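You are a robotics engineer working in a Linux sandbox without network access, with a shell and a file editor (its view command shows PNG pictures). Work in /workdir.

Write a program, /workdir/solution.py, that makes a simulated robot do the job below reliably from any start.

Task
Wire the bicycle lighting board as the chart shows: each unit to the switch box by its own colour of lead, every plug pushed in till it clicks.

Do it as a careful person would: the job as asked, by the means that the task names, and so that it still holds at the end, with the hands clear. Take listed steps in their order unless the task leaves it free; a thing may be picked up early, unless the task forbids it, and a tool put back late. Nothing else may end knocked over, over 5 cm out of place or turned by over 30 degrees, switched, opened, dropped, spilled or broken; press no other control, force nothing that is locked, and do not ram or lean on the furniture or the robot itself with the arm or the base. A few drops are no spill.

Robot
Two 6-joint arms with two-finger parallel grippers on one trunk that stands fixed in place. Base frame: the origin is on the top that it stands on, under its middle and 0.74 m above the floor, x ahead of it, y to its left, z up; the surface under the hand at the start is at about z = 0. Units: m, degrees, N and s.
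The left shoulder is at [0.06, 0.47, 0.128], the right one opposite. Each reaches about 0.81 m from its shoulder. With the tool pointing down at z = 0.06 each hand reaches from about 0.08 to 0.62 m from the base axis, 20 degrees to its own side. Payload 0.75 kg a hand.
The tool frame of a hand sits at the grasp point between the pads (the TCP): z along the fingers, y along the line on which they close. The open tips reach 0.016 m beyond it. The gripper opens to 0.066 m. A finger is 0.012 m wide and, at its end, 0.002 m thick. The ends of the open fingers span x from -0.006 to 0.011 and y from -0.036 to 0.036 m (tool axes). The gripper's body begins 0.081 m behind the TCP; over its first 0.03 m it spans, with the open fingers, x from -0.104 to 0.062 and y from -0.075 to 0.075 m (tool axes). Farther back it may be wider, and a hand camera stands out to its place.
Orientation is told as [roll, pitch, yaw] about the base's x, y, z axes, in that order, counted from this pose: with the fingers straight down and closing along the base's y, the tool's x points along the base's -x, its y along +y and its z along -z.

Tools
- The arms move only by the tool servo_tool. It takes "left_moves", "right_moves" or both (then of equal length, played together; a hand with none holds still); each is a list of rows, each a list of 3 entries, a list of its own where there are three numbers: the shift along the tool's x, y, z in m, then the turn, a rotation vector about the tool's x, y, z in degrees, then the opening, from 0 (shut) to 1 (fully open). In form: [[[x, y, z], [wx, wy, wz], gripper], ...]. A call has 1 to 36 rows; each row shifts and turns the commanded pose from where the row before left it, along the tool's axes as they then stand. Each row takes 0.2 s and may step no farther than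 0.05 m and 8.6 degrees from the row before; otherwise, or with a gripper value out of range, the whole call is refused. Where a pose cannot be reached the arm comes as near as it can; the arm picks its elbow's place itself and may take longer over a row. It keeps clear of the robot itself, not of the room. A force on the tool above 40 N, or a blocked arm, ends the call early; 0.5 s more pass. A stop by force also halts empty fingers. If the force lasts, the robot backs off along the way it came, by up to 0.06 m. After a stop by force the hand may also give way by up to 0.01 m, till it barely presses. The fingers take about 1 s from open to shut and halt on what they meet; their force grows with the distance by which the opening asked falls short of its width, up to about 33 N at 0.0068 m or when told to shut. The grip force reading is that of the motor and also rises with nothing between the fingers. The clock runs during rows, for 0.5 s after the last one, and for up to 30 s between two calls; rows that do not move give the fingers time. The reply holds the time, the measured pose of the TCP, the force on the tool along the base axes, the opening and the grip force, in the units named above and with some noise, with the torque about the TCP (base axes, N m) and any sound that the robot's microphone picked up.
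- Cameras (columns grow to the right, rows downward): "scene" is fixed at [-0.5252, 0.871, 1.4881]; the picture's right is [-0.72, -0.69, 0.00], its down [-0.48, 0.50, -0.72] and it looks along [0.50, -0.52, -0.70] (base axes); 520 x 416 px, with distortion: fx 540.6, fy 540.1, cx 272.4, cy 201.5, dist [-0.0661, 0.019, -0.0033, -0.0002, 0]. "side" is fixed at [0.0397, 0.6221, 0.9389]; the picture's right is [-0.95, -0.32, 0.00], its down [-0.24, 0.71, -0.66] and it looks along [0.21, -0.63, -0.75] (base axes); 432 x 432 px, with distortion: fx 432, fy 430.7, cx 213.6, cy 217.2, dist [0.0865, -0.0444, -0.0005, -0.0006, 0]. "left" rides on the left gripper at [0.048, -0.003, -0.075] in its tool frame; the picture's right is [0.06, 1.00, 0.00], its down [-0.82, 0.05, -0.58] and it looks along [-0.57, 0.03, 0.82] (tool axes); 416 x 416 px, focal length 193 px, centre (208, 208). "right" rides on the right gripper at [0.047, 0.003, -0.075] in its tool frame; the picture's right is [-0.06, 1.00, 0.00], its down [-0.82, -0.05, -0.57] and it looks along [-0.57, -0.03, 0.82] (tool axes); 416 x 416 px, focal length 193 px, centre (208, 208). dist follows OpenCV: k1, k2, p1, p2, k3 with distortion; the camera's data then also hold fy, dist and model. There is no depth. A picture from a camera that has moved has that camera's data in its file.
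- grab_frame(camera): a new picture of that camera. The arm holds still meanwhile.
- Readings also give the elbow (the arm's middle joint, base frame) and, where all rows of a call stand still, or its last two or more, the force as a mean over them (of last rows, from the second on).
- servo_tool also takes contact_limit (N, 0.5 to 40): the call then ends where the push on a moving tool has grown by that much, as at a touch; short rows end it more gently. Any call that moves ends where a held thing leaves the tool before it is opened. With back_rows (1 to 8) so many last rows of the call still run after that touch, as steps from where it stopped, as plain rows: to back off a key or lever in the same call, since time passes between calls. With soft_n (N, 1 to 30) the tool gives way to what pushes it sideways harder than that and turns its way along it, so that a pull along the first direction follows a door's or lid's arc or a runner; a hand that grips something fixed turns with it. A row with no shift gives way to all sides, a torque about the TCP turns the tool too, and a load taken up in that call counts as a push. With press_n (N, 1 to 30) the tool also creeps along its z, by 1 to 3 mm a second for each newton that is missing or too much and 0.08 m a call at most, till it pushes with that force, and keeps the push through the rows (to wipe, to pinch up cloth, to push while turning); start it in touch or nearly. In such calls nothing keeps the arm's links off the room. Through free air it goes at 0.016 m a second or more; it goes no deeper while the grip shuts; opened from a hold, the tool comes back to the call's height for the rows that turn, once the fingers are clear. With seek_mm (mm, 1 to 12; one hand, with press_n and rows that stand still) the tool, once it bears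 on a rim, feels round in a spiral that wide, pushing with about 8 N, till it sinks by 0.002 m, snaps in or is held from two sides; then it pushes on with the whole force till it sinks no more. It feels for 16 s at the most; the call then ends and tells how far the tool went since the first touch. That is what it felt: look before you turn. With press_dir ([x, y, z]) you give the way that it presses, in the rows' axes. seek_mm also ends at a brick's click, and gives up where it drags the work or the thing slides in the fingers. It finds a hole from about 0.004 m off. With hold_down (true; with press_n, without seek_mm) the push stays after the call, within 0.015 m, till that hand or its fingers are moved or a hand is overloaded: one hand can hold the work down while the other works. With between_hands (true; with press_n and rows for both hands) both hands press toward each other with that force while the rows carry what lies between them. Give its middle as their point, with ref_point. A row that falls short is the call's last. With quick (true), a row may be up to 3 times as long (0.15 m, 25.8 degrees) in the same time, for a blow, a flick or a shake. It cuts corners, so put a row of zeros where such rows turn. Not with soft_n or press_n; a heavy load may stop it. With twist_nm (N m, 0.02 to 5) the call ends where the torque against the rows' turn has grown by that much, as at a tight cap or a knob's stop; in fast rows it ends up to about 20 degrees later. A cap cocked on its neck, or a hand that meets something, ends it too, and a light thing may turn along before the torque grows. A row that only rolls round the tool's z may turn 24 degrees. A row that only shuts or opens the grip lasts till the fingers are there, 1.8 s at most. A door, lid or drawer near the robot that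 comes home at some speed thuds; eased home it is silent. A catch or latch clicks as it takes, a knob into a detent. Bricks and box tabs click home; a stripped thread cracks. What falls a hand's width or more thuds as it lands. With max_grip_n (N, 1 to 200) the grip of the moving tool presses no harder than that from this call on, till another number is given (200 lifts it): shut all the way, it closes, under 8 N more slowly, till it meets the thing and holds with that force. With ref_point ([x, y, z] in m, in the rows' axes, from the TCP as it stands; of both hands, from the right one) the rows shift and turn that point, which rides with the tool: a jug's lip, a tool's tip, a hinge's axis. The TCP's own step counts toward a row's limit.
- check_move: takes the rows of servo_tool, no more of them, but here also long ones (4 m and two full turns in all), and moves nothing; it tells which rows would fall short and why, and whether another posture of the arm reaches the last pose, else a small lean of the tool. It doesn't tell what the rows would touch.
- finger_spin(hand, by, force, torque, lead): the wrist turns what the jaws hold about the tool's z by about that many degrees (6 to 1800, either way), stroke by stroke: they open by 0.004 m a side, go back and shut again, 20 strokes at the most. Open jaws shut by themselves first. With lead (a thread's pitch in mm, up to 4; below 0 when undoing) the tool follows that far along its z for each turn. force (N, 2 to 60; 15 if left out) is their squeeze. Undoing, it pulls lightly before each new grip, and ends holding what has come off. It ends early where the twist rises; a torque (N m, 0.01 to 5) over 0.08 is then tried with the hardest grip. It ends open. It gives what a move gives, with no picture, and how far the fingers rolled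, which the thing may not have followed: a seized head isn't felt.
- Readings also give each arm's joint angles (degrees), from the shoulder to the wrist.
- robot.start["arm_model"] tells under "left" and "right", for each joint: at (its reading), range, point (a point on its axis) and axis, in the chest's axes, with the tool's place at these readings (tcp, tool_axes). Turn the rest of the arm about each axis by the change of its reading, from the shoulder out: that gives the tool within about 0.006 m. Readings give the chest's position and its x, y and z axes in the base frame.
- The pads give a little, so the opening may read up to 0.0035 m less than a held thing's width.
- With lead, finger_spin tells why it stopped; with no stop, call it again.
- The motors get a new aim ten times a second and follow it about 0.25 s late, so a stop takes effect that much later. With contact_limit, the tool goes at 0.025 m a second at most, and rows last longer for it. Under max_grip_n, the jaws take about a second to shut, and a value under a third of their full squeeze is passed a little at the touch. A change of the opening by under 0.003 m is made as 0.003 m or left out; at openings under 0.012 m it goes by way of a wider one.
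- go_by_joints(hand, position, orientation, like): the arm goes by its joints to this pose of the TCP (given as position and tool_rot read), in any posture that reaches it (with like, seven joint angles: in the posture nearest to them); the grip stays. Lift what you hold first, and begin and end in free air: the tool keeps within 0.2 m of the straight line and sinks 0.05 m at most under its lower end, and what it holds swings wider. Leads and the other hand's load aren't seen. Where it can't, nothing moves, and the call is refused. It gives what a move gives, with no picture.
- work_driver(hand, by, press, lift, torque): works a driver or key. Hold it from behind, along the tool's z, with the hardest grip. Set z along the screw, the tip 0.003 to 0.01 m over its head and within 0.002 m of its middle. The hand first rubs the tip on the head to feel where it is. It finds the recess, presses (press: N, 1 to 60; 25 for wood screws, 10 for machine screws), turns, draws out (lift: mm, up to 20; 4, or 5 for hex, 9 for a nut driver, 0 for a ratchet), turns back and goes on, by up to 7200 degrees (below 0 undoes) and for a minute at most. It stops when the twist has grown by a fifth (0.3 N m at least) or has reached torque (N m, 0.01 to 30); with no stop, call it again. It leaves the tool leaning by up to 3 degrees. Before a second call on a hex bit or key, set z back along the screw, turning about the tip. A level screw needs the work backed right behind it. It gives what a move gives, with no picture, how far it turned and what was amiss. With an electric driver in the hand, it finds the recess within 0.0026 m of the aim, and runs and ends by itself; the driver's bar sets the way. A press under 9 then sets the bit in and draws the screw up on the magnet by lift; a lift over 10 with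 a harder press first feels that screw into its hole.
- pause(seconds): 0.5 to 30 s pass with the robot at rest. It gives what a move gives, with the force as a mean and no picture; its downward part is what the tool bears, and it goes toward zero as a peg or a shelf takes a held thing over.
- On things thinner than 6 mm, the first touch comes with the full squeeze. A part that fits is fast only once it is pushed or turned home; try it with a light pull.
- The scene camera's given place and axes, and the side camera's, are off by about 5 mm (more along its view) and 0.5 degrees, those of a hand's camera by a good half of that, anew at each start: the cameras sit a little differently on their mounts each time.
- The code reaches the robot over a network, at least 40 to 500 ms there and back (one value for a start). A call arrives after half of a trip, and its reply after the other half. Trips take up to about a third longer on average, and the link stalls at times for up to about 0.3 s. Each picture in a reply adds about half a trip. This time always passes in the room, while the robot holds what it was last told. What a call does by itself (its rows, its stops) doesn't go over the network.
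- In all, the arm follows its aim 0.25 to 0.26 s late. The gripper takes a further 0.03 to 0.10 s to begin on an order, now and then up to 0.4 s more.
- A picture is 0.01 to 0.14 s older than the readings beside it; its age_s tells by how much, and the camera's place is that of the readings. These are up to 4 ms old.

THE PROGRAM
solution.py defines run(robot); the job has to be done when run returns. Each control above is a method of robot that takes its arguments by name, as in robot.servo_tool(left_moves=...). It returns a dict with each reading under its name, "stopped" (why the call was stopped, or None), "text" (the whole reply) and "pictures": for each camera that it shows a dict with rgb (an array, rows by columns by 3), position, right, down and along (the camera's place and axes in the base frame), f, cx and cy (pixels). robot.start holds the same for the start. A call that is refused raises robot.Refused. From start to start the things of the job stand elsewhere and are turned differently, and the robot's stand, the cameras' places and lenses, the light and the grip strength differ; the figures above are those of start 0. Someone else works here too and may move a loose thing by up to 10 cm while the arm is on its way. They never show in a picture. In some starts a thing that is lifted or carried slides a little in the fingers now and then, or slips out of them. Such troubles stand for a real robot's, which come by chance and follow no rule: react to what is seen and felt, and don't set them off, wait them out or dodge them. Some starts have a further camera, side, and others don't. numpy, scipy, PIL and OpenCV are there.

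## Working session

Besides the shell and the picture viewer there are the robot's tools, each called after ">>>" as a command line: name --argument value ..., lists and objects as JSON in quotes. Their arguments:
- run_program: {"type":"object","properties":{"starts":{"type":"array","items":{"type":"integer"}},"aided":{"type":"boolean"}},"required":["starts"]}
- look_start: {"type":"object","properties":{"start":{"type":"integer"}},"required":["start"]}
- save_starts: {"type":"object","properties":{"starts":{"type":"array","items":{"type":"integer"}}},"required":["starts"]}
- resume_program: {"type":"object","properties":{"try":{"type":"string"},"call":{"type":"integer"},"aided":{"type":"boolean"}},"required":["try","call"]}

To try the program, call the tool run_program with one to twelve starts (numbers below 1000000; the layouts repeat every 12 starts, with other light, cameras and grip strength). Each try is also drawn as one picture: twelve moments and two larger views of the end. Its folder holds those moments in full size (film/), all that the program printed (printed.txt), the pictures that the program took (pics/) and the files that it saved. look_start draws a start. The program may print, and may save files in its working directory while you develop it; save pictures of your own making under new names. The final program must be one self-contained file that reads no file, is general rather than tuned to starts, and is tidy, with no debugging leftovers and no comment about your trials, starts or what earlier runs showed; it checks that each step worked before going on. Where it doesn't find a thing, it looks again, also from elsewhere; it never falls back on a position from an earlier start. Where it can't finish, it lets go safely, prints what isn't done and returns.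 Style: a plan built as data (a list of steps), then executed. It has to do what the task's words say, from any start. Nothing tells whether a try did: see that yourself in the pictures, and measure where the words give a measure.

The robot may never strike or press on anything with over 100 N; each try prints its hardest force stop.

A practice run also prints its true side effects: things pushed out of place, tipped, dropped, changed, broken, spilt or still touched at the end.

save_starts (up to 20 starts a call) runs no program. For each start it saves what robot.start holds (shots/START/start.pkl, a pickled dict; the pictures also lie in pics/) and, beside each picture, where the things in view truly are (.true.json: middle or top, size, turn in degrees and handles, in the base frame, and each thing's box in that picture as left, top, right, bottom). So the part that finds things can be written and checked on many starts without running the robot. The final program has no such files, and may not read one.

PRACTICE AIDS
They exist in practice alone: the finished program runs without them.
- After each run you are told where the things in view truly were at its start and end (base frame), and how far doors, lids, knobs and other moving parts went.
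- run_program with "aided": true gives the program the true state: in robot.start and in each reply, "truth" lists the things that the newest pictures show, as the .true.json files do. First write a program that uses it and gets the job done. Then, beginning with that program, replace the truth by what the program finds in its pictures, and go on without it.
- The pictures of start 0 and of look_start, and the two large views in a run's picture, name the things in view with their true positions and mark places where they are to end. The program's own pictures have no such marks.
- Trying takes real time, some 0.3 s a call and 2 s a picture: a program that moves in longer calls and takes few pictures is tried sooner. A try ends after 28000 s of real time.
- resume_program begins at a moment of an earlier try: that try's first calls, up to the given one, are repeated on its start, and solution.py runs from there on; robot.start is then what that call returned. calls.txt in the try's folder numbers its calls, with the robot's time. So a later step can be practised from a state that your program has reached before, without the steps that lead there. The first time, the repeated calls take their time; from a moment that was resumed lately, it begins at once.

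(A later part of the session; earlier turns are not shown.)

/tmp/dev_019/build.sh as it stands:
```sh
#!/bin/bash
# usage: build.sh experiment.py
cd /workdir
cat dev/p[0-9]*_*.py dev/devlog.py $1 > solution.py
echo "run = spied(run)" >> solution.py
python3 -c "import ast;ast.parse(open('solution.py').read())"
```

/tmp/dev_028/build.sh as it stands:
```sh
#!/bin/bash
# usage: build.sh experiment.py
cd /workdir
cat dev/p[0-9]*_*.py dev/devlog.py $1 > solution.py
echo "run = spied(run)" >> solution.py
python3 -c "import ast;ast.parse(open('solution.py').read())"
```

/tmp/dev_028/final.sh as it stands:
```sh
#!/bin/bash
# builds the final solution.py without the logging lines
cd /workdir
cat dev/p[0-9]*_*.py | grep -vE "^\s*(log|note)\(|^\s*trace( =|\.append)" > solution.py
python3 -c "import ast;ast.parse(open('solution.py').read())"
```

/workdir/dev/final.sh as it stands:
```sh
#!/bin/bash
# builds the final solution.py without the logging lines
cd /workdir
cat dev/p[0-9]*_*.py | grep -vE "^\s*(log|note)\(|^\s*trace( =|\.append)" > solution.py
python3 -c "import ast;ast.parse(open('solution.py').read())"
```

View /workdir/dev/a.png

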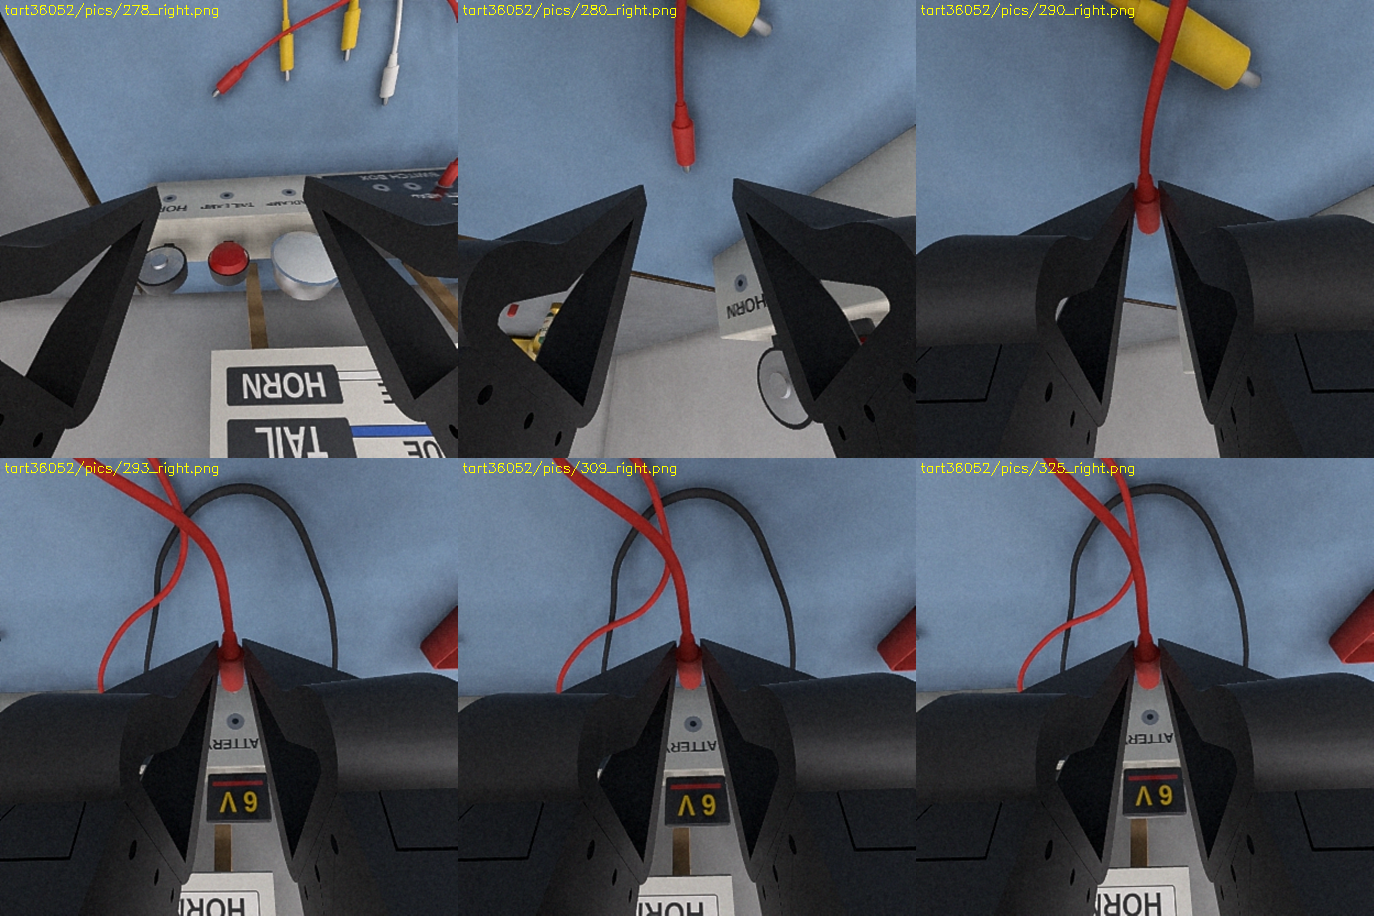

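```bash
cd /workdir && cp solution.py dev/final_031.py && bash dev/build.sh dev/e0.py && wc -l solution.py && grep -n "log(" dev/p6_job.py | cut -c1-220
```

```text
1472 solution.py
167:            log('face', calibration.prior[12:], calibration.sockets_seen(), calibration.fit([0.5]))
206:        log('SURVEY', {c: [(*(p[:2] * 1e3).round().astype(int).tolist(), round(np.degrees(p[3]))) for p in v] for c, v in self.ground.plugs.items() if v}, self.overlaps())
311:        log('down', ((hand.pose()[0] - position) * 1e3).round(1), hand.force, 'aside', ((entry - position) * 1e3).round(), np.degrees(angles_of(rot)).round())
315:        log('grip', hand.width, (self.hold.centre * 1e3).round(1), np.degrees(self.hold.tilt).round(1))
323:        log('hover', colour, (plug[:2] * 1e3).round(), round(np.degrees(plug[3])), ((seen - plug)[:2] * 1e3).round(1), round(np.degrees(seen[3] - plug[3])), round(score, 2), 'crowded', crowded)
338:        log('put down', hold.colour, (spot[:2] * 1e3).round(), round(np.degrees(yaw)))
359:                    log('TUG', colour, (target[:2] * 1e3).round(), round(np.degrees(target[3])))
399:        log('in hand', ((seen - expected)[:2] * 1e3).round(1), np.degrees(seen[4]).round(1), round(score, 2), self.hand.width)
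443:        log('PUSH', bool(hand.heard & {'snap'}), round(depth * 1e3, 1), ' '.join(trace))
446:            log('bottom', (miss() * 1e3).round(1), hand.force)
458:            log('carried', bool(crosses))
464:            log('approach', name, (miss() * 1e3).round(1))
489:        log('PLUG', colour, name)
520:        log('SEAT', name, [(round(float(g) * 1e3, 1), round(float(s), 2)) for g, s in views])
535:        log('PRESS', name, gap, hand.width)
590:        log('ORDER', order)
605:        log('TROUBLE', trouble)
```

>>> run_program --starts '[36052,48000,48013,48026,48039,48065,48078,48091,48104,48117,48130,48143]' --aided false

```text
start 36052: the program ran to its end; ended at 814 s after 562 calls; force stops 0; side effects: none; picture: runs/032_start36052/film.png
truly, at the start (base frame, m): blue lead middle [0.23, 0.018, 0.003]; blue plug middle [0.312, 0.083, 0.006], turned 111.0 degrees; blue plug middle [0.334, 0.023, 0.006], turned 111.0 degrees; black lead middle [0.182, -0.098, 0.003]; black plug middle [0.276, -0.052, 0.006], turned 98.0 degrees; black plug middle [0.285, -0.116, 0.006], turned 97.0 degrees; white lead middle [0.263, -0.162, 0.003]; white plug middle [0.367, -0.147, 0.006], turned 80.0 degrees; white plug middle [0.356, -0.21, 0.006], turned 80.0 degrees; yellow lead middle [0.177, -0.3, 0.003]; yellow plug middle [0.271, -0.255, 0.006], turned 98.0 degrees; yellow plug middle [0.279, -0.318, 0.006], turned 98.0 degrees; red lead middle [0.258, -0.385, 0.003]; red plug middle [0.359, -0.359, 0.006], turned 87.0 degrees; red plug middle [0.355, -0.423, 0.006], turned 87.0 degrees; bell leaflet middle [0.572, 0.37, 0.133], turned -90.0 degrees
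truly, at the end (base frame, m): blue lead middle [0.33, -0.301, 0.024]; blue plug middle [0.4, -0.375, 0.045], turned 90.0 degrees; blue plug middle [0.4, -0.191, 0.045], turned 90.0 degrees; black lead middle [0.309, -0.01, 0.023]; black plug middle [0.4, 0.06, 0.045], turned 90.0 degrees; black plug middle [0.4, -0.083, 0.045], turned 90.0 degrees; white lead middle [0.335, -0.343, 0.024]; white plug middle [0.4, -0.445, 0.045], turned 91.0 degrees; white plug middle [0.4, -0.227, 0.045], turned 90.0 degrees; yellow lead middle [0.309, -0.224, 0.022]; yellow plug middle [0.4, -0.155, 0.045], turned 90.0 degrees; yellow plug middle [0.4, -0.3, 0.045], turned 90.0 degrees; red lead middle [0.321, -0.056, 0.026]; red plug middle [0.4, -0.119, 0.045], turned 90.0 degrees; red plug middle [0.4, -0.015, 0.045], turned 90.0 degrees; bell leaflet middle [0.572, 0.37, 0.133], turned -90.0 degrees

start 48000: the program ran to its end; ended at 783 s after 567 calls; force stops 0; side effects: none; picture: runs/032_start48000/film.png
truly, at the start (base frame, m): blue lead middle [0.184, 0.035, 0.004]; blue plug middle [0.279, 0.079, 0.006], turned 98.0 degrees; blue plug middle [0.286, 0.015, 0.006], turned 98.0 degrees; black lead middle [0.263, 0.034, 0.003]; black plug middle [0.367, 0.021, 0.006], turned 65.0 degrees; black plug middle [0.34, -0.037, 0.006], turned 65.0 degrees; white lead middle [0.237, -0.114, 0.003]; white plug middle [0.338, -0.141, 0.006], turned 57.0 degrees; white plug middle [0.303, -0.195, 0.006], turned 57.0 degrees; yellow lead middle [0.202, -0.274, 0.003]; yellow plug middle [0.305, -0.254, 0.006], turned 83.0 degrees; yellow plug middle [0.297, -0.318, 0.006], turned 83.0 degrees; red lead middle [0.261, -0.452, 0.003]; red plug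 middle [0.359, -0.419, 0.006], turned 91.0 degrees; red plug middle [0.36, -0.483, 0.006], turned 91.0 degrees; bell leaflet middle [0.572, 0.37, 0.133], turned -90.0 degrees
truly, at the end (base frame, m): blue lead middle [0.328, -0.297, 0.022]; blue plug middle [0.4, -0.375, 0.045], turned 90.0 degrees; blue plug middle [0.4, -0.191, 0.045], turned 90.0 degrees; black lead middle [0.309, -0.01, 0.022]; black plug middle [0.4, 0.06, 0.045], turned 90.0 degrees; black plug middle [0.4, -0.083, 0.045], turned 90.0 degrees; white lead middle [0.333, -0.342, 0.024]; white plug middle [0.4, -0.445, 0.045], turned 90.0 degrees; white plug middle [0.4, -0.227, 0.045], turned 90.0 degrees; yellow lead middle [0.309, -0.224, 0.022]; yellow plug middle [0.4, -0.155, 0.045], turned 90.0 degrees; yellow plug middle [0.4, -0.3, 0.044], turned 90.0 degrees; red lead middle [0.323, -0.052, 0.026]; red plug middle [0.4, -0.119, 0.045], turned 90.0 degrees; red plug middle [0.4, -0.015, 0.045], turned 90.0 degrees; bell leaflet middle [0.572, 0.37, 0.133], turned -90.0 degrees

start 48013: the program ran to its end; ended at 761 s after 559 calls; force stops 0; side effects: none; picture: runs/032_start48013/film.png
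truly, at the start (base frame, m): blue lead middle [0.189, -0.001, 0.003]; blue plug middle [0.282, 0.046, 0.006], turned 99.0 degrees; blue plug middle [0.291, -0.017, 0.006], turned 99.0 degrees; black lead middle [0.186, -0.101, 0.003]; black plug middle [0.282, -0.061, 0.006], turned 99.0 degrees; black plug middle [0.287, -0.124, 0.006], turned 94.0 degrees; white lead middle [0.18, -0.195, 0.003]; white plug middle [0.273, -0.164, 0.006], turned 90.0 degrees; white plug middle [0.286, -0.226, 0.006], turned 87.0 degrees; yellow lead middle [0.233, -0.316, 0.003]; yellow plug middle [0.322, -0.261, 0.006], turned 104.0 degrees; yellow plug middle [0.337, -0.323, 0.006], turned 104.0 degrees; red lead middle [0.271, -0.404, 0.003]; red plug middle [0.374, -0.386, 0.006], turned 82.0 degrees; red plug middle [0.365, -0.449, 0.006], turned 82.0 degrees; bell leaflet middle [0.572, 0.37, 0.133], turned -90.0 degrees
truly, at the end (base frame, m): blue lead middle [0.328, -0.298, 0.023]; blue plug middle [0.4, -0.375, 0.045], turned 90.0 degrees; blue plug middle [0.4, -0.191, 0.045], turned 90.0 degrees; black lead middle [0.308, -0.01, 0.024]; black plug middle [0.4, 0.06, 0.045], turned 90.0 degrees; black plug middle [0.4, -0.083, 0.045], turned 90.0 degrees; white lead middle [0.331, -0.34, 0.023]; white plug middle [0.4, -0.445, 0.044], turned 89.0 degrees; white plug middle [0.4, -0.227, 0.045], turned 90.0 degrees; yellow lead middle [0.31, -0.225, 0.022]; yellow plug middle [0.4, -0.155, 0.045], turned 90.0 degrees; yellow plug middle [0.4, -0.3, 0.045], turned 90.0 degrees; red lead middle [0.317, -0.065, 0.028]; red plug middle [0.4, -0.119, 0.045], turned 90.0 degrees; red plug middle [0.4, -0.015, 0.045], turned 90.0 degrees; bell leaflet middle [0.572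, 0.37, 0.133], turned -90.0 degrees

start 48026: the program ran to its end; ended at 946 s after 541 calls; force stops 0; side effects: none; picture: runs/032_start48026/film.png
truly, at the start (base frame, m): blue lead middle [0.218, 0.015, 0.003]; blue plug middle [0.311, 0.061, 0.006], turned 98.0 degrees; blue plug middle [0.32, -0.003, 0.006], turned 98.0 degrees; black lead middle [0.195, -0.099, 0.003]; black plug middle [0.287, -0.048, 0.006], turned 101.0 degrees; black plug middle [0.299, -0.111, 0.006], turned 101.0 degrees; white lead middle [0.237, -0.214, 0.003]; white plug middle [0.332, -0.17, 0.006], turned 97.0 degrees; white plug middle [0.34, -0.234, 0.006], turned 97.0 degrees; yellow lead middle [0.179, -0.318, 0.003]; yellow plug middle [0.265, -0.259, 0.006], turned 107.0 degrees; yellow plug middle [0.284, -0.321, 0.006], turned 106.0 degrees; red lead middle [0.257, -0.331, 0.004]; red plug middle [0.35, -0.283, 0.006], turned 100.0 degrees; red plug middle [0.361, -0.347, 0.006], turned 100.0 degrees; bell leaflet middle [0.572, 0.37, 0.133], turned -90.0 degrees
truly, at the end (base frame, m): blue lead middle [0.329, -0.297, 0.023]; blue plug middle [0.4, -0.375, 0.045], turned 90.0 degrees; blue plug middle [0.4, -0.191, 0.045], turned 90.0 degrees; black lead middle [0.308, -0.01, 0.023]; black plug middle [0.4, 0.06, 0.045], turned 91.0 degrees; black plug middle [0.4, -0.083, 0.045], turned 90.0 degrees; white lead middle [0.321, -0.334, 0.022]; white plug middle [0.4, -0.227, 0.045], turned 90.0 degrees; white plug middle [0.4, -0.445, 0.045], turned 90.0 degrees; yellow lead middle [0.321, -0.228, 0.029]; yellow plug middle [0.4, -0.3, 0.045], turned 90.0 degrees; yellow plug middle [0.4, -0.155, 0.045], turned 90.0 degrees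; red lead middle [0.322, -0.055, 0.027]; red plug middle [0.4, -0.119, 0.045], turned 90.0 degrees; red plug middle [0.4, -0.015, 0.045], turned 91.0 degrees; bell leaflet middle [0.572, 0.37, 0.133], turned -90.0 degrees

start 48039: the program ran to its end; ended at 847 s after 625 calls; force stops 0; side effects: none; picture: runs/032_start48039/film.png
truly, at the start (base frame, m): blue lead middle [0.167, 0.05, 0.003]; blue plug middle [0.27, 0.037, 0.006], turned 65.0 degrees; blue plug middle [0.243, -0.021, 0.006], turned 65.0 degrees; black lead middle [0.268, -0.105, 0.003]; black plug middle [0.362, -0.061, 0.006], turned 97.0 degrees; black plug middle [0.37, -0.124, 0.006], turned 97.0 degrees; white lead middle [0.231, -0.206, 0.003]; white plug middle [0.324, -0.159, 0.006], turned 99.0 degrees; white plug middle [0.334, -0.222, 0.006], turned 99.0 degrees; yellow lead middle [0.193, -0.29, 0.003]; yellow plug middle [0.292, -0.256, 0.006], turned 91.0 degrees; yellow plug middle [0.293, -0.32, 0.006], turned 91.0 degrees; red lead middle [0.265, -0.331, 0.004]; red plug middle [0.364, -0.296, 0.006], turned 93.0 degrees; red plug middle [0.364, -0.36, 0.006], turned 94.0 degrees; bell leaflet middle [0.572, 0.37, 0.133], turned -90.0 degrees
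truly, at the end (base frame, m): blue lead middle [0.326, -0.298, 0.024]; blue plug middle [0.4, -0.375, 0.045], turned 90.0 degrees; blue plug middle [0.4, -0.191, 0.045], turned 91.0 degrees; black lead middle [0.308, -0.01, 0.023]; black plug middle [0.4, 0.06, 0.045], turned 90.0 degrees; black plug middle [0.4, -0.083, 0.045], turned 90.0 degrees; white lead middle [0.333, -0.342, 0.023]; white plug middle [0.4, -0.445, 0.045], turned 90.0 degrees; white plug middle [0.4, -0.227, 0.045], turned 90.0 degrees; yellow lead middle [0.309, -0.224, 0.024]; yellow plug middle [0.4, -0.155, 0.045], turned 89.0 degrees; yellow plug middle [0.4, -0.3, 0.045], turned 90.0 degrees; red lead middle [0.319, -0.061, 0.028]; red plug middle [0.4, -0.119, 0.045], turned 90.0 degrees; red plug middle [0.4, -0.015, 0.045], turned 90.0 degrees; bell leaflet middle [0.572, 0.37, 0.133], turned -90.0 degrees

start 48065: the program ran to its end; ended at 803 s after 548 calls; force stops 0; side effects: none; picture: runs/032_start48065/film.png
truly, at the start (base frame, m): blue lead middle [0.204, 0.059, 0.003]; blue plug middle [0.306, 0.041, 0.006], turned 62.0 degrees; blue plug middle [0.276, -0.016, 0.006], turned 62.0 degrees; black lead middle [0.261, -0.098, 0.003]; black plug middle [0.345, -0.036, 0.006], turned 108.0 degrees; black plug middle [0.365, -0.097, 0.006], turned 109.0 degrees; white lead middle [0.19, -0.172, 0.003]; white plug middle [0.292, -0.149, 0.006], turned 86.0 degrees; white plug middle [0.285, -0.212, 0.006], turned 83.0 degrees; yellow lead middle [0.183, -0.287, 0.003]; yellow plug middle [0.279, -0.247, 0.006], turned 95.0 degrees; yellow plug middle [0.284, -0.31, 0.006], turned 95.0 degrees; red lead middle [0.262, -0.431, 0.003];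 red plug middle [0.366, -0.424, 0.006], turned 76.0 degrees; red plug middle [0.351, -0.486, 0.006], turned 76.0 degrees; bell leaflet middle [0.572, 0.37, 0.133], turned -90.0 degrees
truly, at the end (base frame, m): blue lead middle [0.327, -0.297, 0.023]; blue plug middle [0.4, -0.375, 0.045], turned 90.0 degrees; blue plug middle [0.4, -0.191, 0.045], turned 90.0 degrees; black lead middle [0.308, -0.01, 0.023]; black plug middle [0.4, 0.06, 0.045], turned 90.0 degrees; black plug middle [0.4, -0.083, 0.045], turned 90.0 degrees; white lead middle [0.334, -0.343, 0.024]; white plug middle [0.4, -0.445, 0.045], turned 90.0 degrees; white plug middle [0.4, -0.227, 0.045], turned 90.0 degrees; yellow lead middle [0.309, -0.225, 0.022]; yellow plug middle [0.4, -0.155, 0.045], turned 90.0 degrees; yellow plug middle [0.4, -0.3, 0.045], turned 90.0 degrees; red lead middle [0.321, -0.056, 0.027]; red plug middle [0.4, -0.119, 0.045], turned 90.0 degrees; red plug middle [0.4, -0.015, 0.045], turned 90.0 degrees; bell leaflet middle [0.572, 0.37, 0.133], turned -90.0 degrees

start 48078: the program ran to its end; ended at 774 s after 575 calls; force stops 0; side effects: none; picture: runs/032_start48078/film.png
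truly, at the start (base frame, m): blue lead middle [0.215, 0.1, 0.003]; blue plug middle [0.319, 0.093, 0.006], turned 68.0 degrees; blue plug middle [0.295, 0.033, 0.006], turned 68.0 degrees; black lead middle [0.217, -0.078, 0.003]; black plug middle [0.315, -0.043, 0.006], turned 92.0 degrees; black plug middle [0.317, -0.107, 0.006], turned 92.0 degrees; white lead middle [0.234, -0.181, 0.003]; white plug middle [0.335, -0.155, 0.006], turned 86.0 degrees; white plug middle [0.331, -0.219, 0.006], turned 86.0 degrees; yellow lead middle [0.213, -0.263, 0.003]; yellow plug middle [0.317, -0.263, 0.006], turned 72.0 degrees; yellow plug middle [0.297, -0.324, 0.006], turned 72.0 degrees; red lead middle [0.275, -0.422, 0.003]; red plug middle [0.375, -0.394, 0.006], turned 88.0 degrees; red plug middle [0.373, -0.458, 0.006], turned 88.0 degrees; bell leaflet middle [0.572, 0.37, 0.133], turned -90.0 degrees
truly, at the end (base frame, m): blue lead middle [0.326, -0.296, 0.024]; blue plug middle [0.4, -0.375, 0.045], turned 90.0 degrees; blue plug middle [0.4, -0.191, 0.045], turned 90.0 degrees; black lead middle [0.309, -0.005, 0.025]; black plug middle [0.4, 0.06, 0.045], turned 90.0 degrees; black plug middle [0.4, -0.083, 0.045], turned 90.0 degrees; white lead middle [0.332, -0.342, 0.024]; white plug middle [0.4, -0.445, 0.045], turned 90.0 degrees; white plug middle [0.4, -0.227, 0.045], turned 90.0 degrees; yellow lead middle [0.309, -0.224, 0.022]; yellow plug middle [0.4, -0.155, 0.045], turned 90.0 degrees; yellow plug middle [0.4, -0.3, 0.045], turned 90.0 degrees; red lead middle [0.322, -0.058, 0.024]; red plug middle [0.4, -0.119, 0.045], turned 90.0 degrees; red plug middle [0.4, -0.015, 0.045], turned 90.0 degrees; bell leaflet middle [0.572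, 0.37, 0.133], turned -90.0 degrees

start 48091: the program ran to its end; ended at 914 s after 628 calls; force stops 0; side effects: none; picture: runs/032_start48091/film.png
truly, at the start (base frame, m): blue lead middle [0.282, 0.092, 0.003]; blue plug middle [0.384, 0.07, 0.006], turned 60.0 degrees; blue plug middle [0.352, 0.015, 0.006], turned 60.0 degrees; black lead middle [0.241, -0.037, 0.003]; black plug middle [0.342, -0.064, 0.006], turned 57.0 degrees; black plug middle [0.307, -0.118, 0.006], turned 57.0 degrees; white lead middle [0.325, -0.191, 0.003]; white plug middle [0.424, -0.158, 0.006], turned 90.0 degrees; white plug middle [0.424, -0.222, 0.006], turned 90.0 degrees; yellow lead middle [0.215, -0.181, 0.003]; yellow plug middle [0.318, -0.193, 0.006], turned 65.0 degrees; yellow plug middle [0.291, -0.251, 0.006], turned 65.0 degrees; red lead middle [0.278, -0.404, 0.003]; red plug middle [0.383, -0.404, 0.006], turned 72.0 degrees; red plug middle [0.363, -0.465, 0.006], turned 72.0 degrees; thumb lever middle [0.296, 0.386, 0.056], turned to -0.0 degrees (shut 0.0, open 24.0)
truly, at the end (base frame, m): blue lead middle [0.373, -0.297, 0.025]; blue plug middle [0.45, -0.375, 0.045], turned 90.0 degrees; blue plug middle [0.45, -0.191, 0.044], turned 90.0 degrees; black lead middle [0.358, -0.009, 0.023]; black plug middle [0.45, 0.06, 0.045], turned 90.0 degrees; black plug middle [0.45, -0.083, 0.045], turned 90.0 degrees; white lead middle [0.39, -0.338, 0.027]; white plug middle [0.45, -0.445, 0.044], turned 90.0 degrees; white plug middle [0.45, -0.227, 0.045], turned 90.0 degrees; yellow lead middle [0.359, -0.227, 0.021]; yellow plug middle [0.45, -0.155, 0.045], turned 90.0 degrees; yellow plug middle [0.45, -0.3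, 0.045], turned 90.0 degrees; red lead middle [0.371, -0.054, 0.026]; red plug middle [0.45, -0.119, 0.045], turned 90.0 degrees; red plug middle [0.45, -0.015, 0.045], turned 90.0 degrees; thumb lever middle [0.296, 0.386, 0.056], turned to -0.0 degrees (shut 0.0, open 24.0)
truly, parts that move: thumb lever turns from 0 (shut) to 24 (open) degrees: -0 at the start, -0 to -0 on the way, -0 at the end

start 48104: the program ran to its end; ended at 930 s after 691 calls; force stops 0; side effects: none; picture: runs/032_start48104/film.png
truly, at the start (base frame, m): blue lead middle [0.133, -0.021, 0.003]; blue plug middle [0.235, -0.001, 0.006], turned 83.0 degrees; blue plug middle [0.228, -0.064, 0.006], turned 83.0 degrees; black lead middle [0.247, -0.075, 0.003]; black plug middle [0.343, -0.035, 0.006], turned 94.0 degrees; black plug middle [0.348, -0.099, 0.006], turned 94.0 degrees; white lead middle [0.265, -0.171, 0.003]; white plug middle [0.367, -0.148, 0.006], turned 85.0 degrees; white plug middle [0.361, -0.211, 0.006], turned 85.0 degrees; yellow lead middle [0.176, -0.316, 0.003]; yellow plug middle [0.259, -0.253, 0.006], turned 110.0 degrees; yellow plug middle [0.281, -0.313, 0.006], turned 110.0 degrees; red lead middle [0.255, -0.452, 0.003]; red plug middle [0.327, -0.376, 0.006], turned 118.0 degrees; red plug middle [0.358, -0.433, 0.006], turned 118.0 degrees; bell leaflet middle [0.572, 0.37, 0.133], turned -90.0 degrees
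truly, at the end (base frame, m): blue lead middle [0.325, -0.296, 0.022]; blue plug middle [0.4, -0.375, 0.045], turned 90.0 degrees; blue plug middle [0.4, -0.191, 0.045], turned 90.0 degrees; black lead middle [0.308, -0.009, 0.023]; black plug middle [0.4, 0.06, 0.045], turned 89.0 degrees; black plug middle [0.4, -0.083, 0.045], turned 90.0 degrees; white lead middle [0.339, -0.346, 0.023]; white plug middle [0.4, -0.445, 0.044], turned 89.0 degrees; white plug middle [0.4, -0.227, 0.045], turned 90.0 degrees; yellow lead middle [0.309, -0.225, 0.021]; yellow plug middle [0.4, -0.155, 0.044], turned 90.0 degrees; yellow plug middle [0.4, -0.3, 0.045], turned 90.0 degrees; red lead middle [0.322, -0.053, 0.025]; red plug middle [0.4, -0.119, 0.045], turned 90.0 degrees; red plug middle [0.4, -0.015, 0.045], turned 90.0 degrees; bell leaflet middle [0.572, 0.37, 0.133], turned -90.0 degrees

start 48117: the program ran to its end; ended at 997 s after 596 calls; force stops 0; side effects: none; picture: runs/032_start48117/film.png
truly, at the start (base frame, m): blue lead middle [0.32, 0.067, 0.003]; blue plug middle [0.42, 0.095, 0.006], turned 88.0 degrees; blue plug middle [0.417, 0.031, 0.006], turned 88.0 degrees; black lead middle [0.268, -0.031, 0.003]; black plug middle [0.37, -0.051, 0.006], turned 61.0 degrees; black plug middle [0.339, -0.107, 0.006], turned 61.0 degrees; white lead middle [0.309, -0.17, 0.004]; white plug middle [0.409, -0.139, 0.006], turned 85.0 degrees; white plug middle [0.403, -0.203, 0.006], turned 85.0 degrees; yellow lead middle [0.25, -0.262, 0.004]; yellow plug middle [0.331, -0.195, 0.006], turned 114.0 degrees; yellow plug middle [0.353, -0.255, 0.006], turned 108.0 degrees; red lead middle [0.3, -0.323, 0.003]; red plug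 middle [0.404, -0.323, 0.006], turned 72.0 degrees; red plug middle [0.385, -0.384, 0.006], turned 72.0 degrees; thumb lever middle [0.296, 0.386, 0.056], turned to -0.0 degrees (shut 0.0, open 24.0)
truly, at the end (base frame, m): blue lead middle [0.371, -0.291, 0.025]; blue plug middle [0.45, -0.375, 0.045], turned 90.0 degrees; blue plug middle [0.45, -0.191, 0.044], turned 90.0 degrees; black lead middle [0.359, -0.003, 0.024]; black plug middle [0.45, 0.06, 0.045], turned 90.0 degrees; black plug middle [0.45, -0.083, 0.044], turned 91.0 degrees; white lead middle [0.385, -0.335, 0.025]; white plug middle [0.45, -0.445, 0.045], turned 90.0 degrees; white plug middle [0.45, -0.227, 0.045], turned 91.0 degrees; yellow lead middle [0.366, -0.249, 0.022]; yellow plug middle [0.45, -0.155, 0.045], turned 90.0 degrees; yellow plug middle [0.45, -0.3, 0.044], turned 89.0 degrees; red lead middle [0.37, -0.065, 0.023]; red plug middle [0.449, -0.119, 0.044], turned 90.0 degrees; red plug middle [0.45, -0.015, 0.045], turned 90.0 degrees; thumb lever middle [0.296, 0.386, 0.056], turned to -0.0 degrees (shut 0.0, open 24.0)
truly, parts that move: thumb lever turns from 0 (shut) to 24 (open) degrees: -0 at the start, -0 to -0 on the way, -0 at the end

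start 48130: the program ran to its end; ended at 1073 s after 661 calls; force stops 0; side effects: none; picture: runs/032_start48130/film.png
truly, at the start (base frame, m): blue lead middle [0.161, -0.03, 0.003]; blue plug middle [0.263, -0.011, 0.006], turned 83.0 degrees; blue plug middle [0.255, -0.074, 0.006], turned 83.0 degrees; black lead middle [0.255, -0.093, 0.003]; black plug middle [0.346, -0.042, 0.006], turned 102.0 degrees; black plug middle [0.358, -0.104, 0.006], turned 100.0 degrees; white lead middle [0.253, -0.158, 0.004]; white plug middle [0.357, -0.168, 0.006], turned 70.0 degrees; white plug middle [0.333, -0.226, 0.006], turned 65.0 degrees; yellow lead middle [0.195, -0.315, 0.003]; yellow plug middle [0.295, -0.284, 0.006], turned 89.0 degrees; yellow plug middle [0.294, -0.348, 0.006], turned 89.0 degrees; red lead middle [0.261, -0.485, 0.003]; red plug middle [0.329, -0.406, 0.006], turned 122.0 degrees; red plug middle [0.362, -0.461, 0.006], turned 122.0 degrees; thumb lever middle [0.246, 0.386, 0.056], turned to -0.0 degrees (shut 0.0, open 24.0)
truly, at the end (base frame, m): blue lead middle [0.324, -0.296, 0.023]; blue plug middle [0.4, -0.375, 0.045], turned 90.0 degrees; blue plug middle [0.4, -0.191, 0.045], turned 90.0 degrees; black lead middle [0.309, -0.009, 0.023]; black plug middle [0.4, 0.06, 0.045], turned 90.0 degrees; black plug middle [0.4, -0.083, 0.045], turned 90.0 degrees; white lead middle [0.33, -0.34, 0.025]; white plug middle [0.4, -0.445, 0.045], turned 90.0 degrees; white plug middle [0.4, -0.227, 0.045], turned 90.0 degrees; yellow lead middle [0.309, -0.224, 0.021]; yellow plug middle [0.4, -0.155, 0.045], turned 90.0 degrees; yellow plug middle [0.4, -0.3, 0.044], turned 90.0 degrees; red lead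 middle [0.323, -0.052, 0.025]; red plug middle [0.4, -0.119, 0.045], turned 90.0 degrees; red plug middle [0.4, -0.015, 0.045], turned 91.0 degrees; thumb lever middle [0.246, 0.386, 0.056], turned to -0.0 degrees (shut 0.0, open 24.0)
truly, parts that move: thumb lever turns from 0 (shut) to 24 (open) degrees: -0 at the start, -0 to -0 on the way, -0 at the end

start 48143: the program ran to its end; ended at 948 s after 637 calls; force stops 0; side effects: none; picture: runs/032_start48143/film.png
truly, at the start (base frame, m): blue lead middle [0.215, 0.018, 0.003]; blue plug middle [0.293, 0.087, 0.006], turned 114.0 degrees; blue plug middle [0.319, 0.028, 0.006], turned 114.0 degrees; black lead middle [0.244, -0.106, 0.003]; black plug middle [0.332, -0.049, 0.006], turned 105.0 degrees; black plug middle [0.348, -0.111, 0.006], turned 105.0 degrees; white lead middle [0.192, -0.183, 0.003]; white plug middle [0.293, -0.158, 0.006], turned 88.0 degrees; white plug middle [0.289, -0.222, 0.006], turned 86.0 degrees; yellow lead middle [0.273, -0.315, 0.003]; yellow plug middle [0.373, -0.284, 0.006], turned 89.0 degrees; yellow plug middle [0.372, -0.348, 0.006], turned 89.0 degrees; red lead middle [0.258, -0.468, 0.003]; red plug middle [0.351, -0.421, 0.006], turned 98.0 degrees; red plug middle [0.36, -0.485, 0.006], turned 98.0 degrees; bell leaflet middle [0.572, 0.37, 0.133], turned -90.0 degrees
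truly, at the end (base frame, m): blue lead middle [0.325, -0.295, 0.023]; blue plug middle [0.4, -0.375, 0.045], turned 90.0 degrees; blue plug middle [0.4, -0.191, 0.045], turned 90.0 degrees; black lead middle [0.31, -0.004, 0.026]; black plug middle [0.4, 0.06, 0.045], turned 90.0 degrees; black plug middle [0.4, -0.083, 0.045], turned 90.0 degrees; white lead middle [0.333, -0.342, 0.024]; white plug middle [0.4, -0.445, 0.045], turned 90.0 degrees; white plug middle [0.4, -0.227, 0.045], turned 90.0 degrees; yellow lead middle [0.31, -0.225, 0.022]; yellow plug middle [0.4, -0.155, 0.045], turned 90.0 degrees; yellow plug middle [0.4, -0.3, 0.045], turned 90.0 degrees; red lead middle [0.322, -0.057, 0.025]; red plug middle [0.4, -0.119, 0.045], turned 90.0 degrees; red plug middle [0.4, -0.015, 0.045], turned 91.0 degrees; bell leaflet middle [0.572, 0.37, 0.133], turned -90.0 degrees
```

```bash
cd /workdir && bash dev/final.sh && cmp solution.py dev/final_031.py && echo restored; python3 dev/summ.py '032_*'; echo; grep -hE "PUSH False" runs/03[02]_*/log.txt | cut -c1-400; awk '/PLUG red BATTERY/{f=1} f{print; n++} n>14{exit}' runs/032_start36052/log.txt | cut -c1-500
```

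```text
restored
032_start36052 blareyebluwh snaps 10 19 17 15 13 15 17 19 13 15 17 | hand max x 2.8 rise 4.7 min score 0.23
032_start48000 blareyebluwh snaps 10 17 15 15 19 19 15 15 19 17 19 | hand max x 3.1 rise 3.6 min score 0.21
032_start48013 blareyebluwh snaps 10 19 15 17 15 17 15 17 15 17 15 | hand max x 2.7 rise 4.7 min score 0.21
032_start48026 blarewhyeblu snaps 10 17 15 17 17 17 15 13 17 15 15 | hand max x 1.1 rise 5.0 min score 0.21
032_start48039 blareyebluwh snaps 10 15 15 17 17 17 17 19 15 15 19 | hand max x 2.2 rise 3.9 min score 0.20
032_start48065 yeblarebluwh snaps 10 15 15 17 17 17 19 15 17 15 17 | hand max x 2.6 rise 6.3 min score 0.30
032_start48078 reyeblublawh snaps 10 19 19 19 17 17 15 19 19 19 19 | hand max x 3.7 rise 4.1 min score 0.18
032_start48091 blarewhyeblu snaps 10 19/18 17 15 15 17 15 15 19 17 19 | hand max x 2.7 rise 4.9 min score 0.23
032_start48104 blareyebluwh snaps 10 19/17 15 15 17 19 19 19 17 19 15 | hand max x 2.8 rise 6.4 min score 0.21
     265 TUG blue [-240.  141.] 12
     284 TROUBLE the blue lead had to be drawn clear
032_start48117 rewhyeblubla snaps 10 19/15 17 13 15 15 19 19/13 17 17 17 | hand max x 3.6 rise 4.6 min score 0.32
     54 TROUBLE a black plug is no longer where it was
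032_start48130 blareyebluwh snaps 10 19 17 17 19 17 17 17 17 19 19 | hand max x 3.6 rise 6.9 min score 0.26
     54 TROUBLE a white plug is no longer where it was
032_start48143 reyeblublawh snaps 10 15 19 19 19 15 15 19 19 15 19/13 | hand max x 2.8 rise 4.1 min score 0.30

[237] PLUG red BATTERY
[239] look 8 [ 0.08 -0.24  2.21  0.79 -1.76] [-0.7 -0.3  3.6] [ 0.407 -0.147  0.   ] [ 0.01 -0.1   0.73]
[241] hover red [ -95. -218.] -50 [-0.2  0.4] 0 0.54 crowded False
[249] down [-0.9  0.1  1. ] [-4.3 -3.9 -0.2] aside [0. 0. 0.] [-51.  20.   0.]
[250] grip 0.0103 [-3.5  0.  14.9] 19.9
[252] in hand [1.7 2.2] -3.4 0.46 0.0103
[253] carried True
[254] in hand [2.4 2.1] -1.1 0.43 0.0106
[258] approach BATTERY [-7.  -0.3  0.2]
[265]   TEXT heard: snap
[265] PUSH True 10.8 1:[-1.4 -1.   0.6][ -5 -10   0] 3:[ 0.7 -0.4 -0.3][-10 -12   1] 5:[ 1.8 -0.3 -0.1][-12 -10   2] 7:[ 2.8 -0.4 -0.3][-14 -13   1] 9:[ 4.  -0.1 -0.1][-18 -16   1] 11:[ 4.3 -0.1 -0.2][-17 -12   2] 13:[ 8.4 -0.3 -0.1][-16  -8   1]
[266] bottom [ 8.4 -0.2 -0.2] [-23.  -16.2   1.3]
[271] look 4 [ 0.08 -0.24  2.21  0.79 -1.76] [-0.7 -0.3  3.6] [ 0.407 -0.147  0.   ] [ 0.01 -0.1   0.73]
[273] look 7 [ 0.09 -0.25  2.21  0.79 -1.76] [-0.7 -0.3  3.6] [ 0.407 -0.147  0.   ] [ 0.   -0.1   0.73]
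[275] look 5 [ 0.09 -0.24  2.21  0.79 -1.76] [-0.7 -0.3  3.6] [ 0.407 -0.147  0.   ] [ 0.01 -0.11  0.73]
```

```bash
cd /workdir && for r in 030_start24065 030_start24143 032_start48117 032_start48130; do echo $r; grep -E "SURVEY|put down|TROUBLE" runs/$r/log.txt | head -4 | cut -c1-260; done; echo; grep -E "SURVEY|put down|TROUBLE|TUG|PLUG|hover" runs/032_start48104/log.txt | awk -F'[][]' '$2>180 && $2<340' | cut -c1-240
```

```text
030_start24065
[31] SURVEY {'black': [(-68, 119, 18), (-47, 58, 19)], 'red': [(-62, -330, -13), (-47, -269, -14)], 'yellow': [(-134, -92, 4), (-129, -156, 3)], 'blue': [(-107, 196, -28), (-137, 139, -28)], 'white': [(-120, 6, -2), (-127, -56, -6)]} []
[44] put down blue [-235.  195.] 0
[54] TROUBLE a blue plug is no longer where it was
[66] SURVEY {'black': [(-48, 58, 19), (-68, 119, 18)], 'red': [(-62, -331, -14), (-47, -269, -14)], 'yellow': [(-134, -92, 3), (-129, -156, 4)], 'blue': [(-231, 201, 4), (-178, 151, 10)], 'white': [(-120, 6, -2), (-128, -57, -6)]} []
030_start24143
[31] SURVEY {'black': [(-65, 44, 15), (-81, 106, 15)], 'red': [(-52, -330, 8), (-62, -267, 9)], 'yellow': [(-40, -129, -1), (-40, -193, -1)], 'blue': [(-121, 241, 24), (-95, 182, 24)], 'white': [(-119, -2, -1), (-124, -66, -4)]} []
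[44] put down black [-235.   45.] 0
[54] TROUBLE a black plug is no longer where it was
[66] SURVEY {'black': [(-222, 24, -27), (-131, 96, -7)], 'red': [(-52, -330, 8), (-62, -266, 9)], 'yellow': [(-40, -129, -1), (-40, -193, 1)], 'blue': [(-121, 241, 25), (-95, 183, 24)], 'white': [(-119, -2, -1), (-124, -66, -4)]} []
032_start48117
[31] SURVEY {'black': [(-93, 105, -29), (-124, 49, -29)], 'red': [(-78, -230, -19), (-59, -169, -19)], 'yellow': [(-132, -41, 23), (-110, -101, 17)], 'blue': [(-43, 249, -2), (-46, 185, -1)], 'white': [(-54, 16, -6), (-59, -48, -4)]} [('white', 'yellow')]
[44] put down black [-235.  105.] 0
[54] TROUBLE a black plug is no longer where it was
[66] SURVEY {'black': [(-231, 106, 3), (-173, 63, 11)], 'red': [(-59, -169, -18), (-78, -230, -18)], 'yellow': [(-132, -40, 23), (-111, -100, 16)], 'blue': [(-43, 249, -2), (-46, 185, -2)], 'white': [(-59, -49, -5), (-54, 15, -5)]} [('white', 'yellow')]
032_start48130
[31] SURVEY {'black': [(-66, 113, 12), (-54, 51, 9)], 'red': [(-50, -306, 31), (-84, -251, 32)], 'yellow': [(-120, -194, -2), (-119, -130, -2)], 'blue': [(-151, 144, -7), (-158, 81, -8)], 'white': [(-80, -72, -25), (-56, -13, -20)]} [('white', 'black')]
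[44] put down white [-235.  -75.] 0
[54] TROUBLE a white plug is no longer where it was
[66] SURVEY {'black': [(-54, 51, 10), (-67, 113, 12)], 'red': [(-51, -306, 32), (-84, -252, 31)], 'yellow': [(-119, -130, -1), (-120, -194, -1)], 'blue': [(-159, 81, -7), (-151, 144, -6)], 'white': [(-97, -13, -11), (-228, -88, -29)]} []

[217] PLUG black DYN
[221] hover black [-65.  60.] -34 [-0.6  0.5] -1 0.64 crowded False
[261] SURVEY {'red': [(-55, -277, 29), (-86, -221, 28)], 'yellow': [(-154, -98, 18), (-132, -158, 20)], 'blue': [(-193, 168, -7), (-192, 151, 10)], 'white': [(-51, -57, -6), (-46, 7, -5)]} []
[265] TUG blue [-240.  141.] 12
[276] put down blue [-275.   95.] 12
[284] TROUBLE the blue lead had to be drawn clear
[296] SURVEY {'red': [(-55, -277, 28), (-86, -221, 29)], 'yellow': [(-154, -98, 19), (-132, -158, 19)], 'blue': [(-193, 167, -3), (-227, 106, 14)], 'white': [(-51, -57, -6), (-46, 7, -5)]} []
[300] hover white [-46.   7.] -5 [0.2 0.2] 0 0.76 crowded False
[309] put down white [-235.    5.] 0
[329] SURVEY {'red': [(-55, -277, 29), (-86, -221, 28)], 'yellow': [(-153, -98, 19), (-132, -158, 19)], 'blue': [(-193, 167, -3), (-226, 106, 14)], 'white': [(-89, -51, 14), (-231, 17, 32)]} []
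[329] PLUG red BATT
[333] hover red [ -86. -221.] 28 [-0.6 -0.8] 0 0.52 crowded False
```

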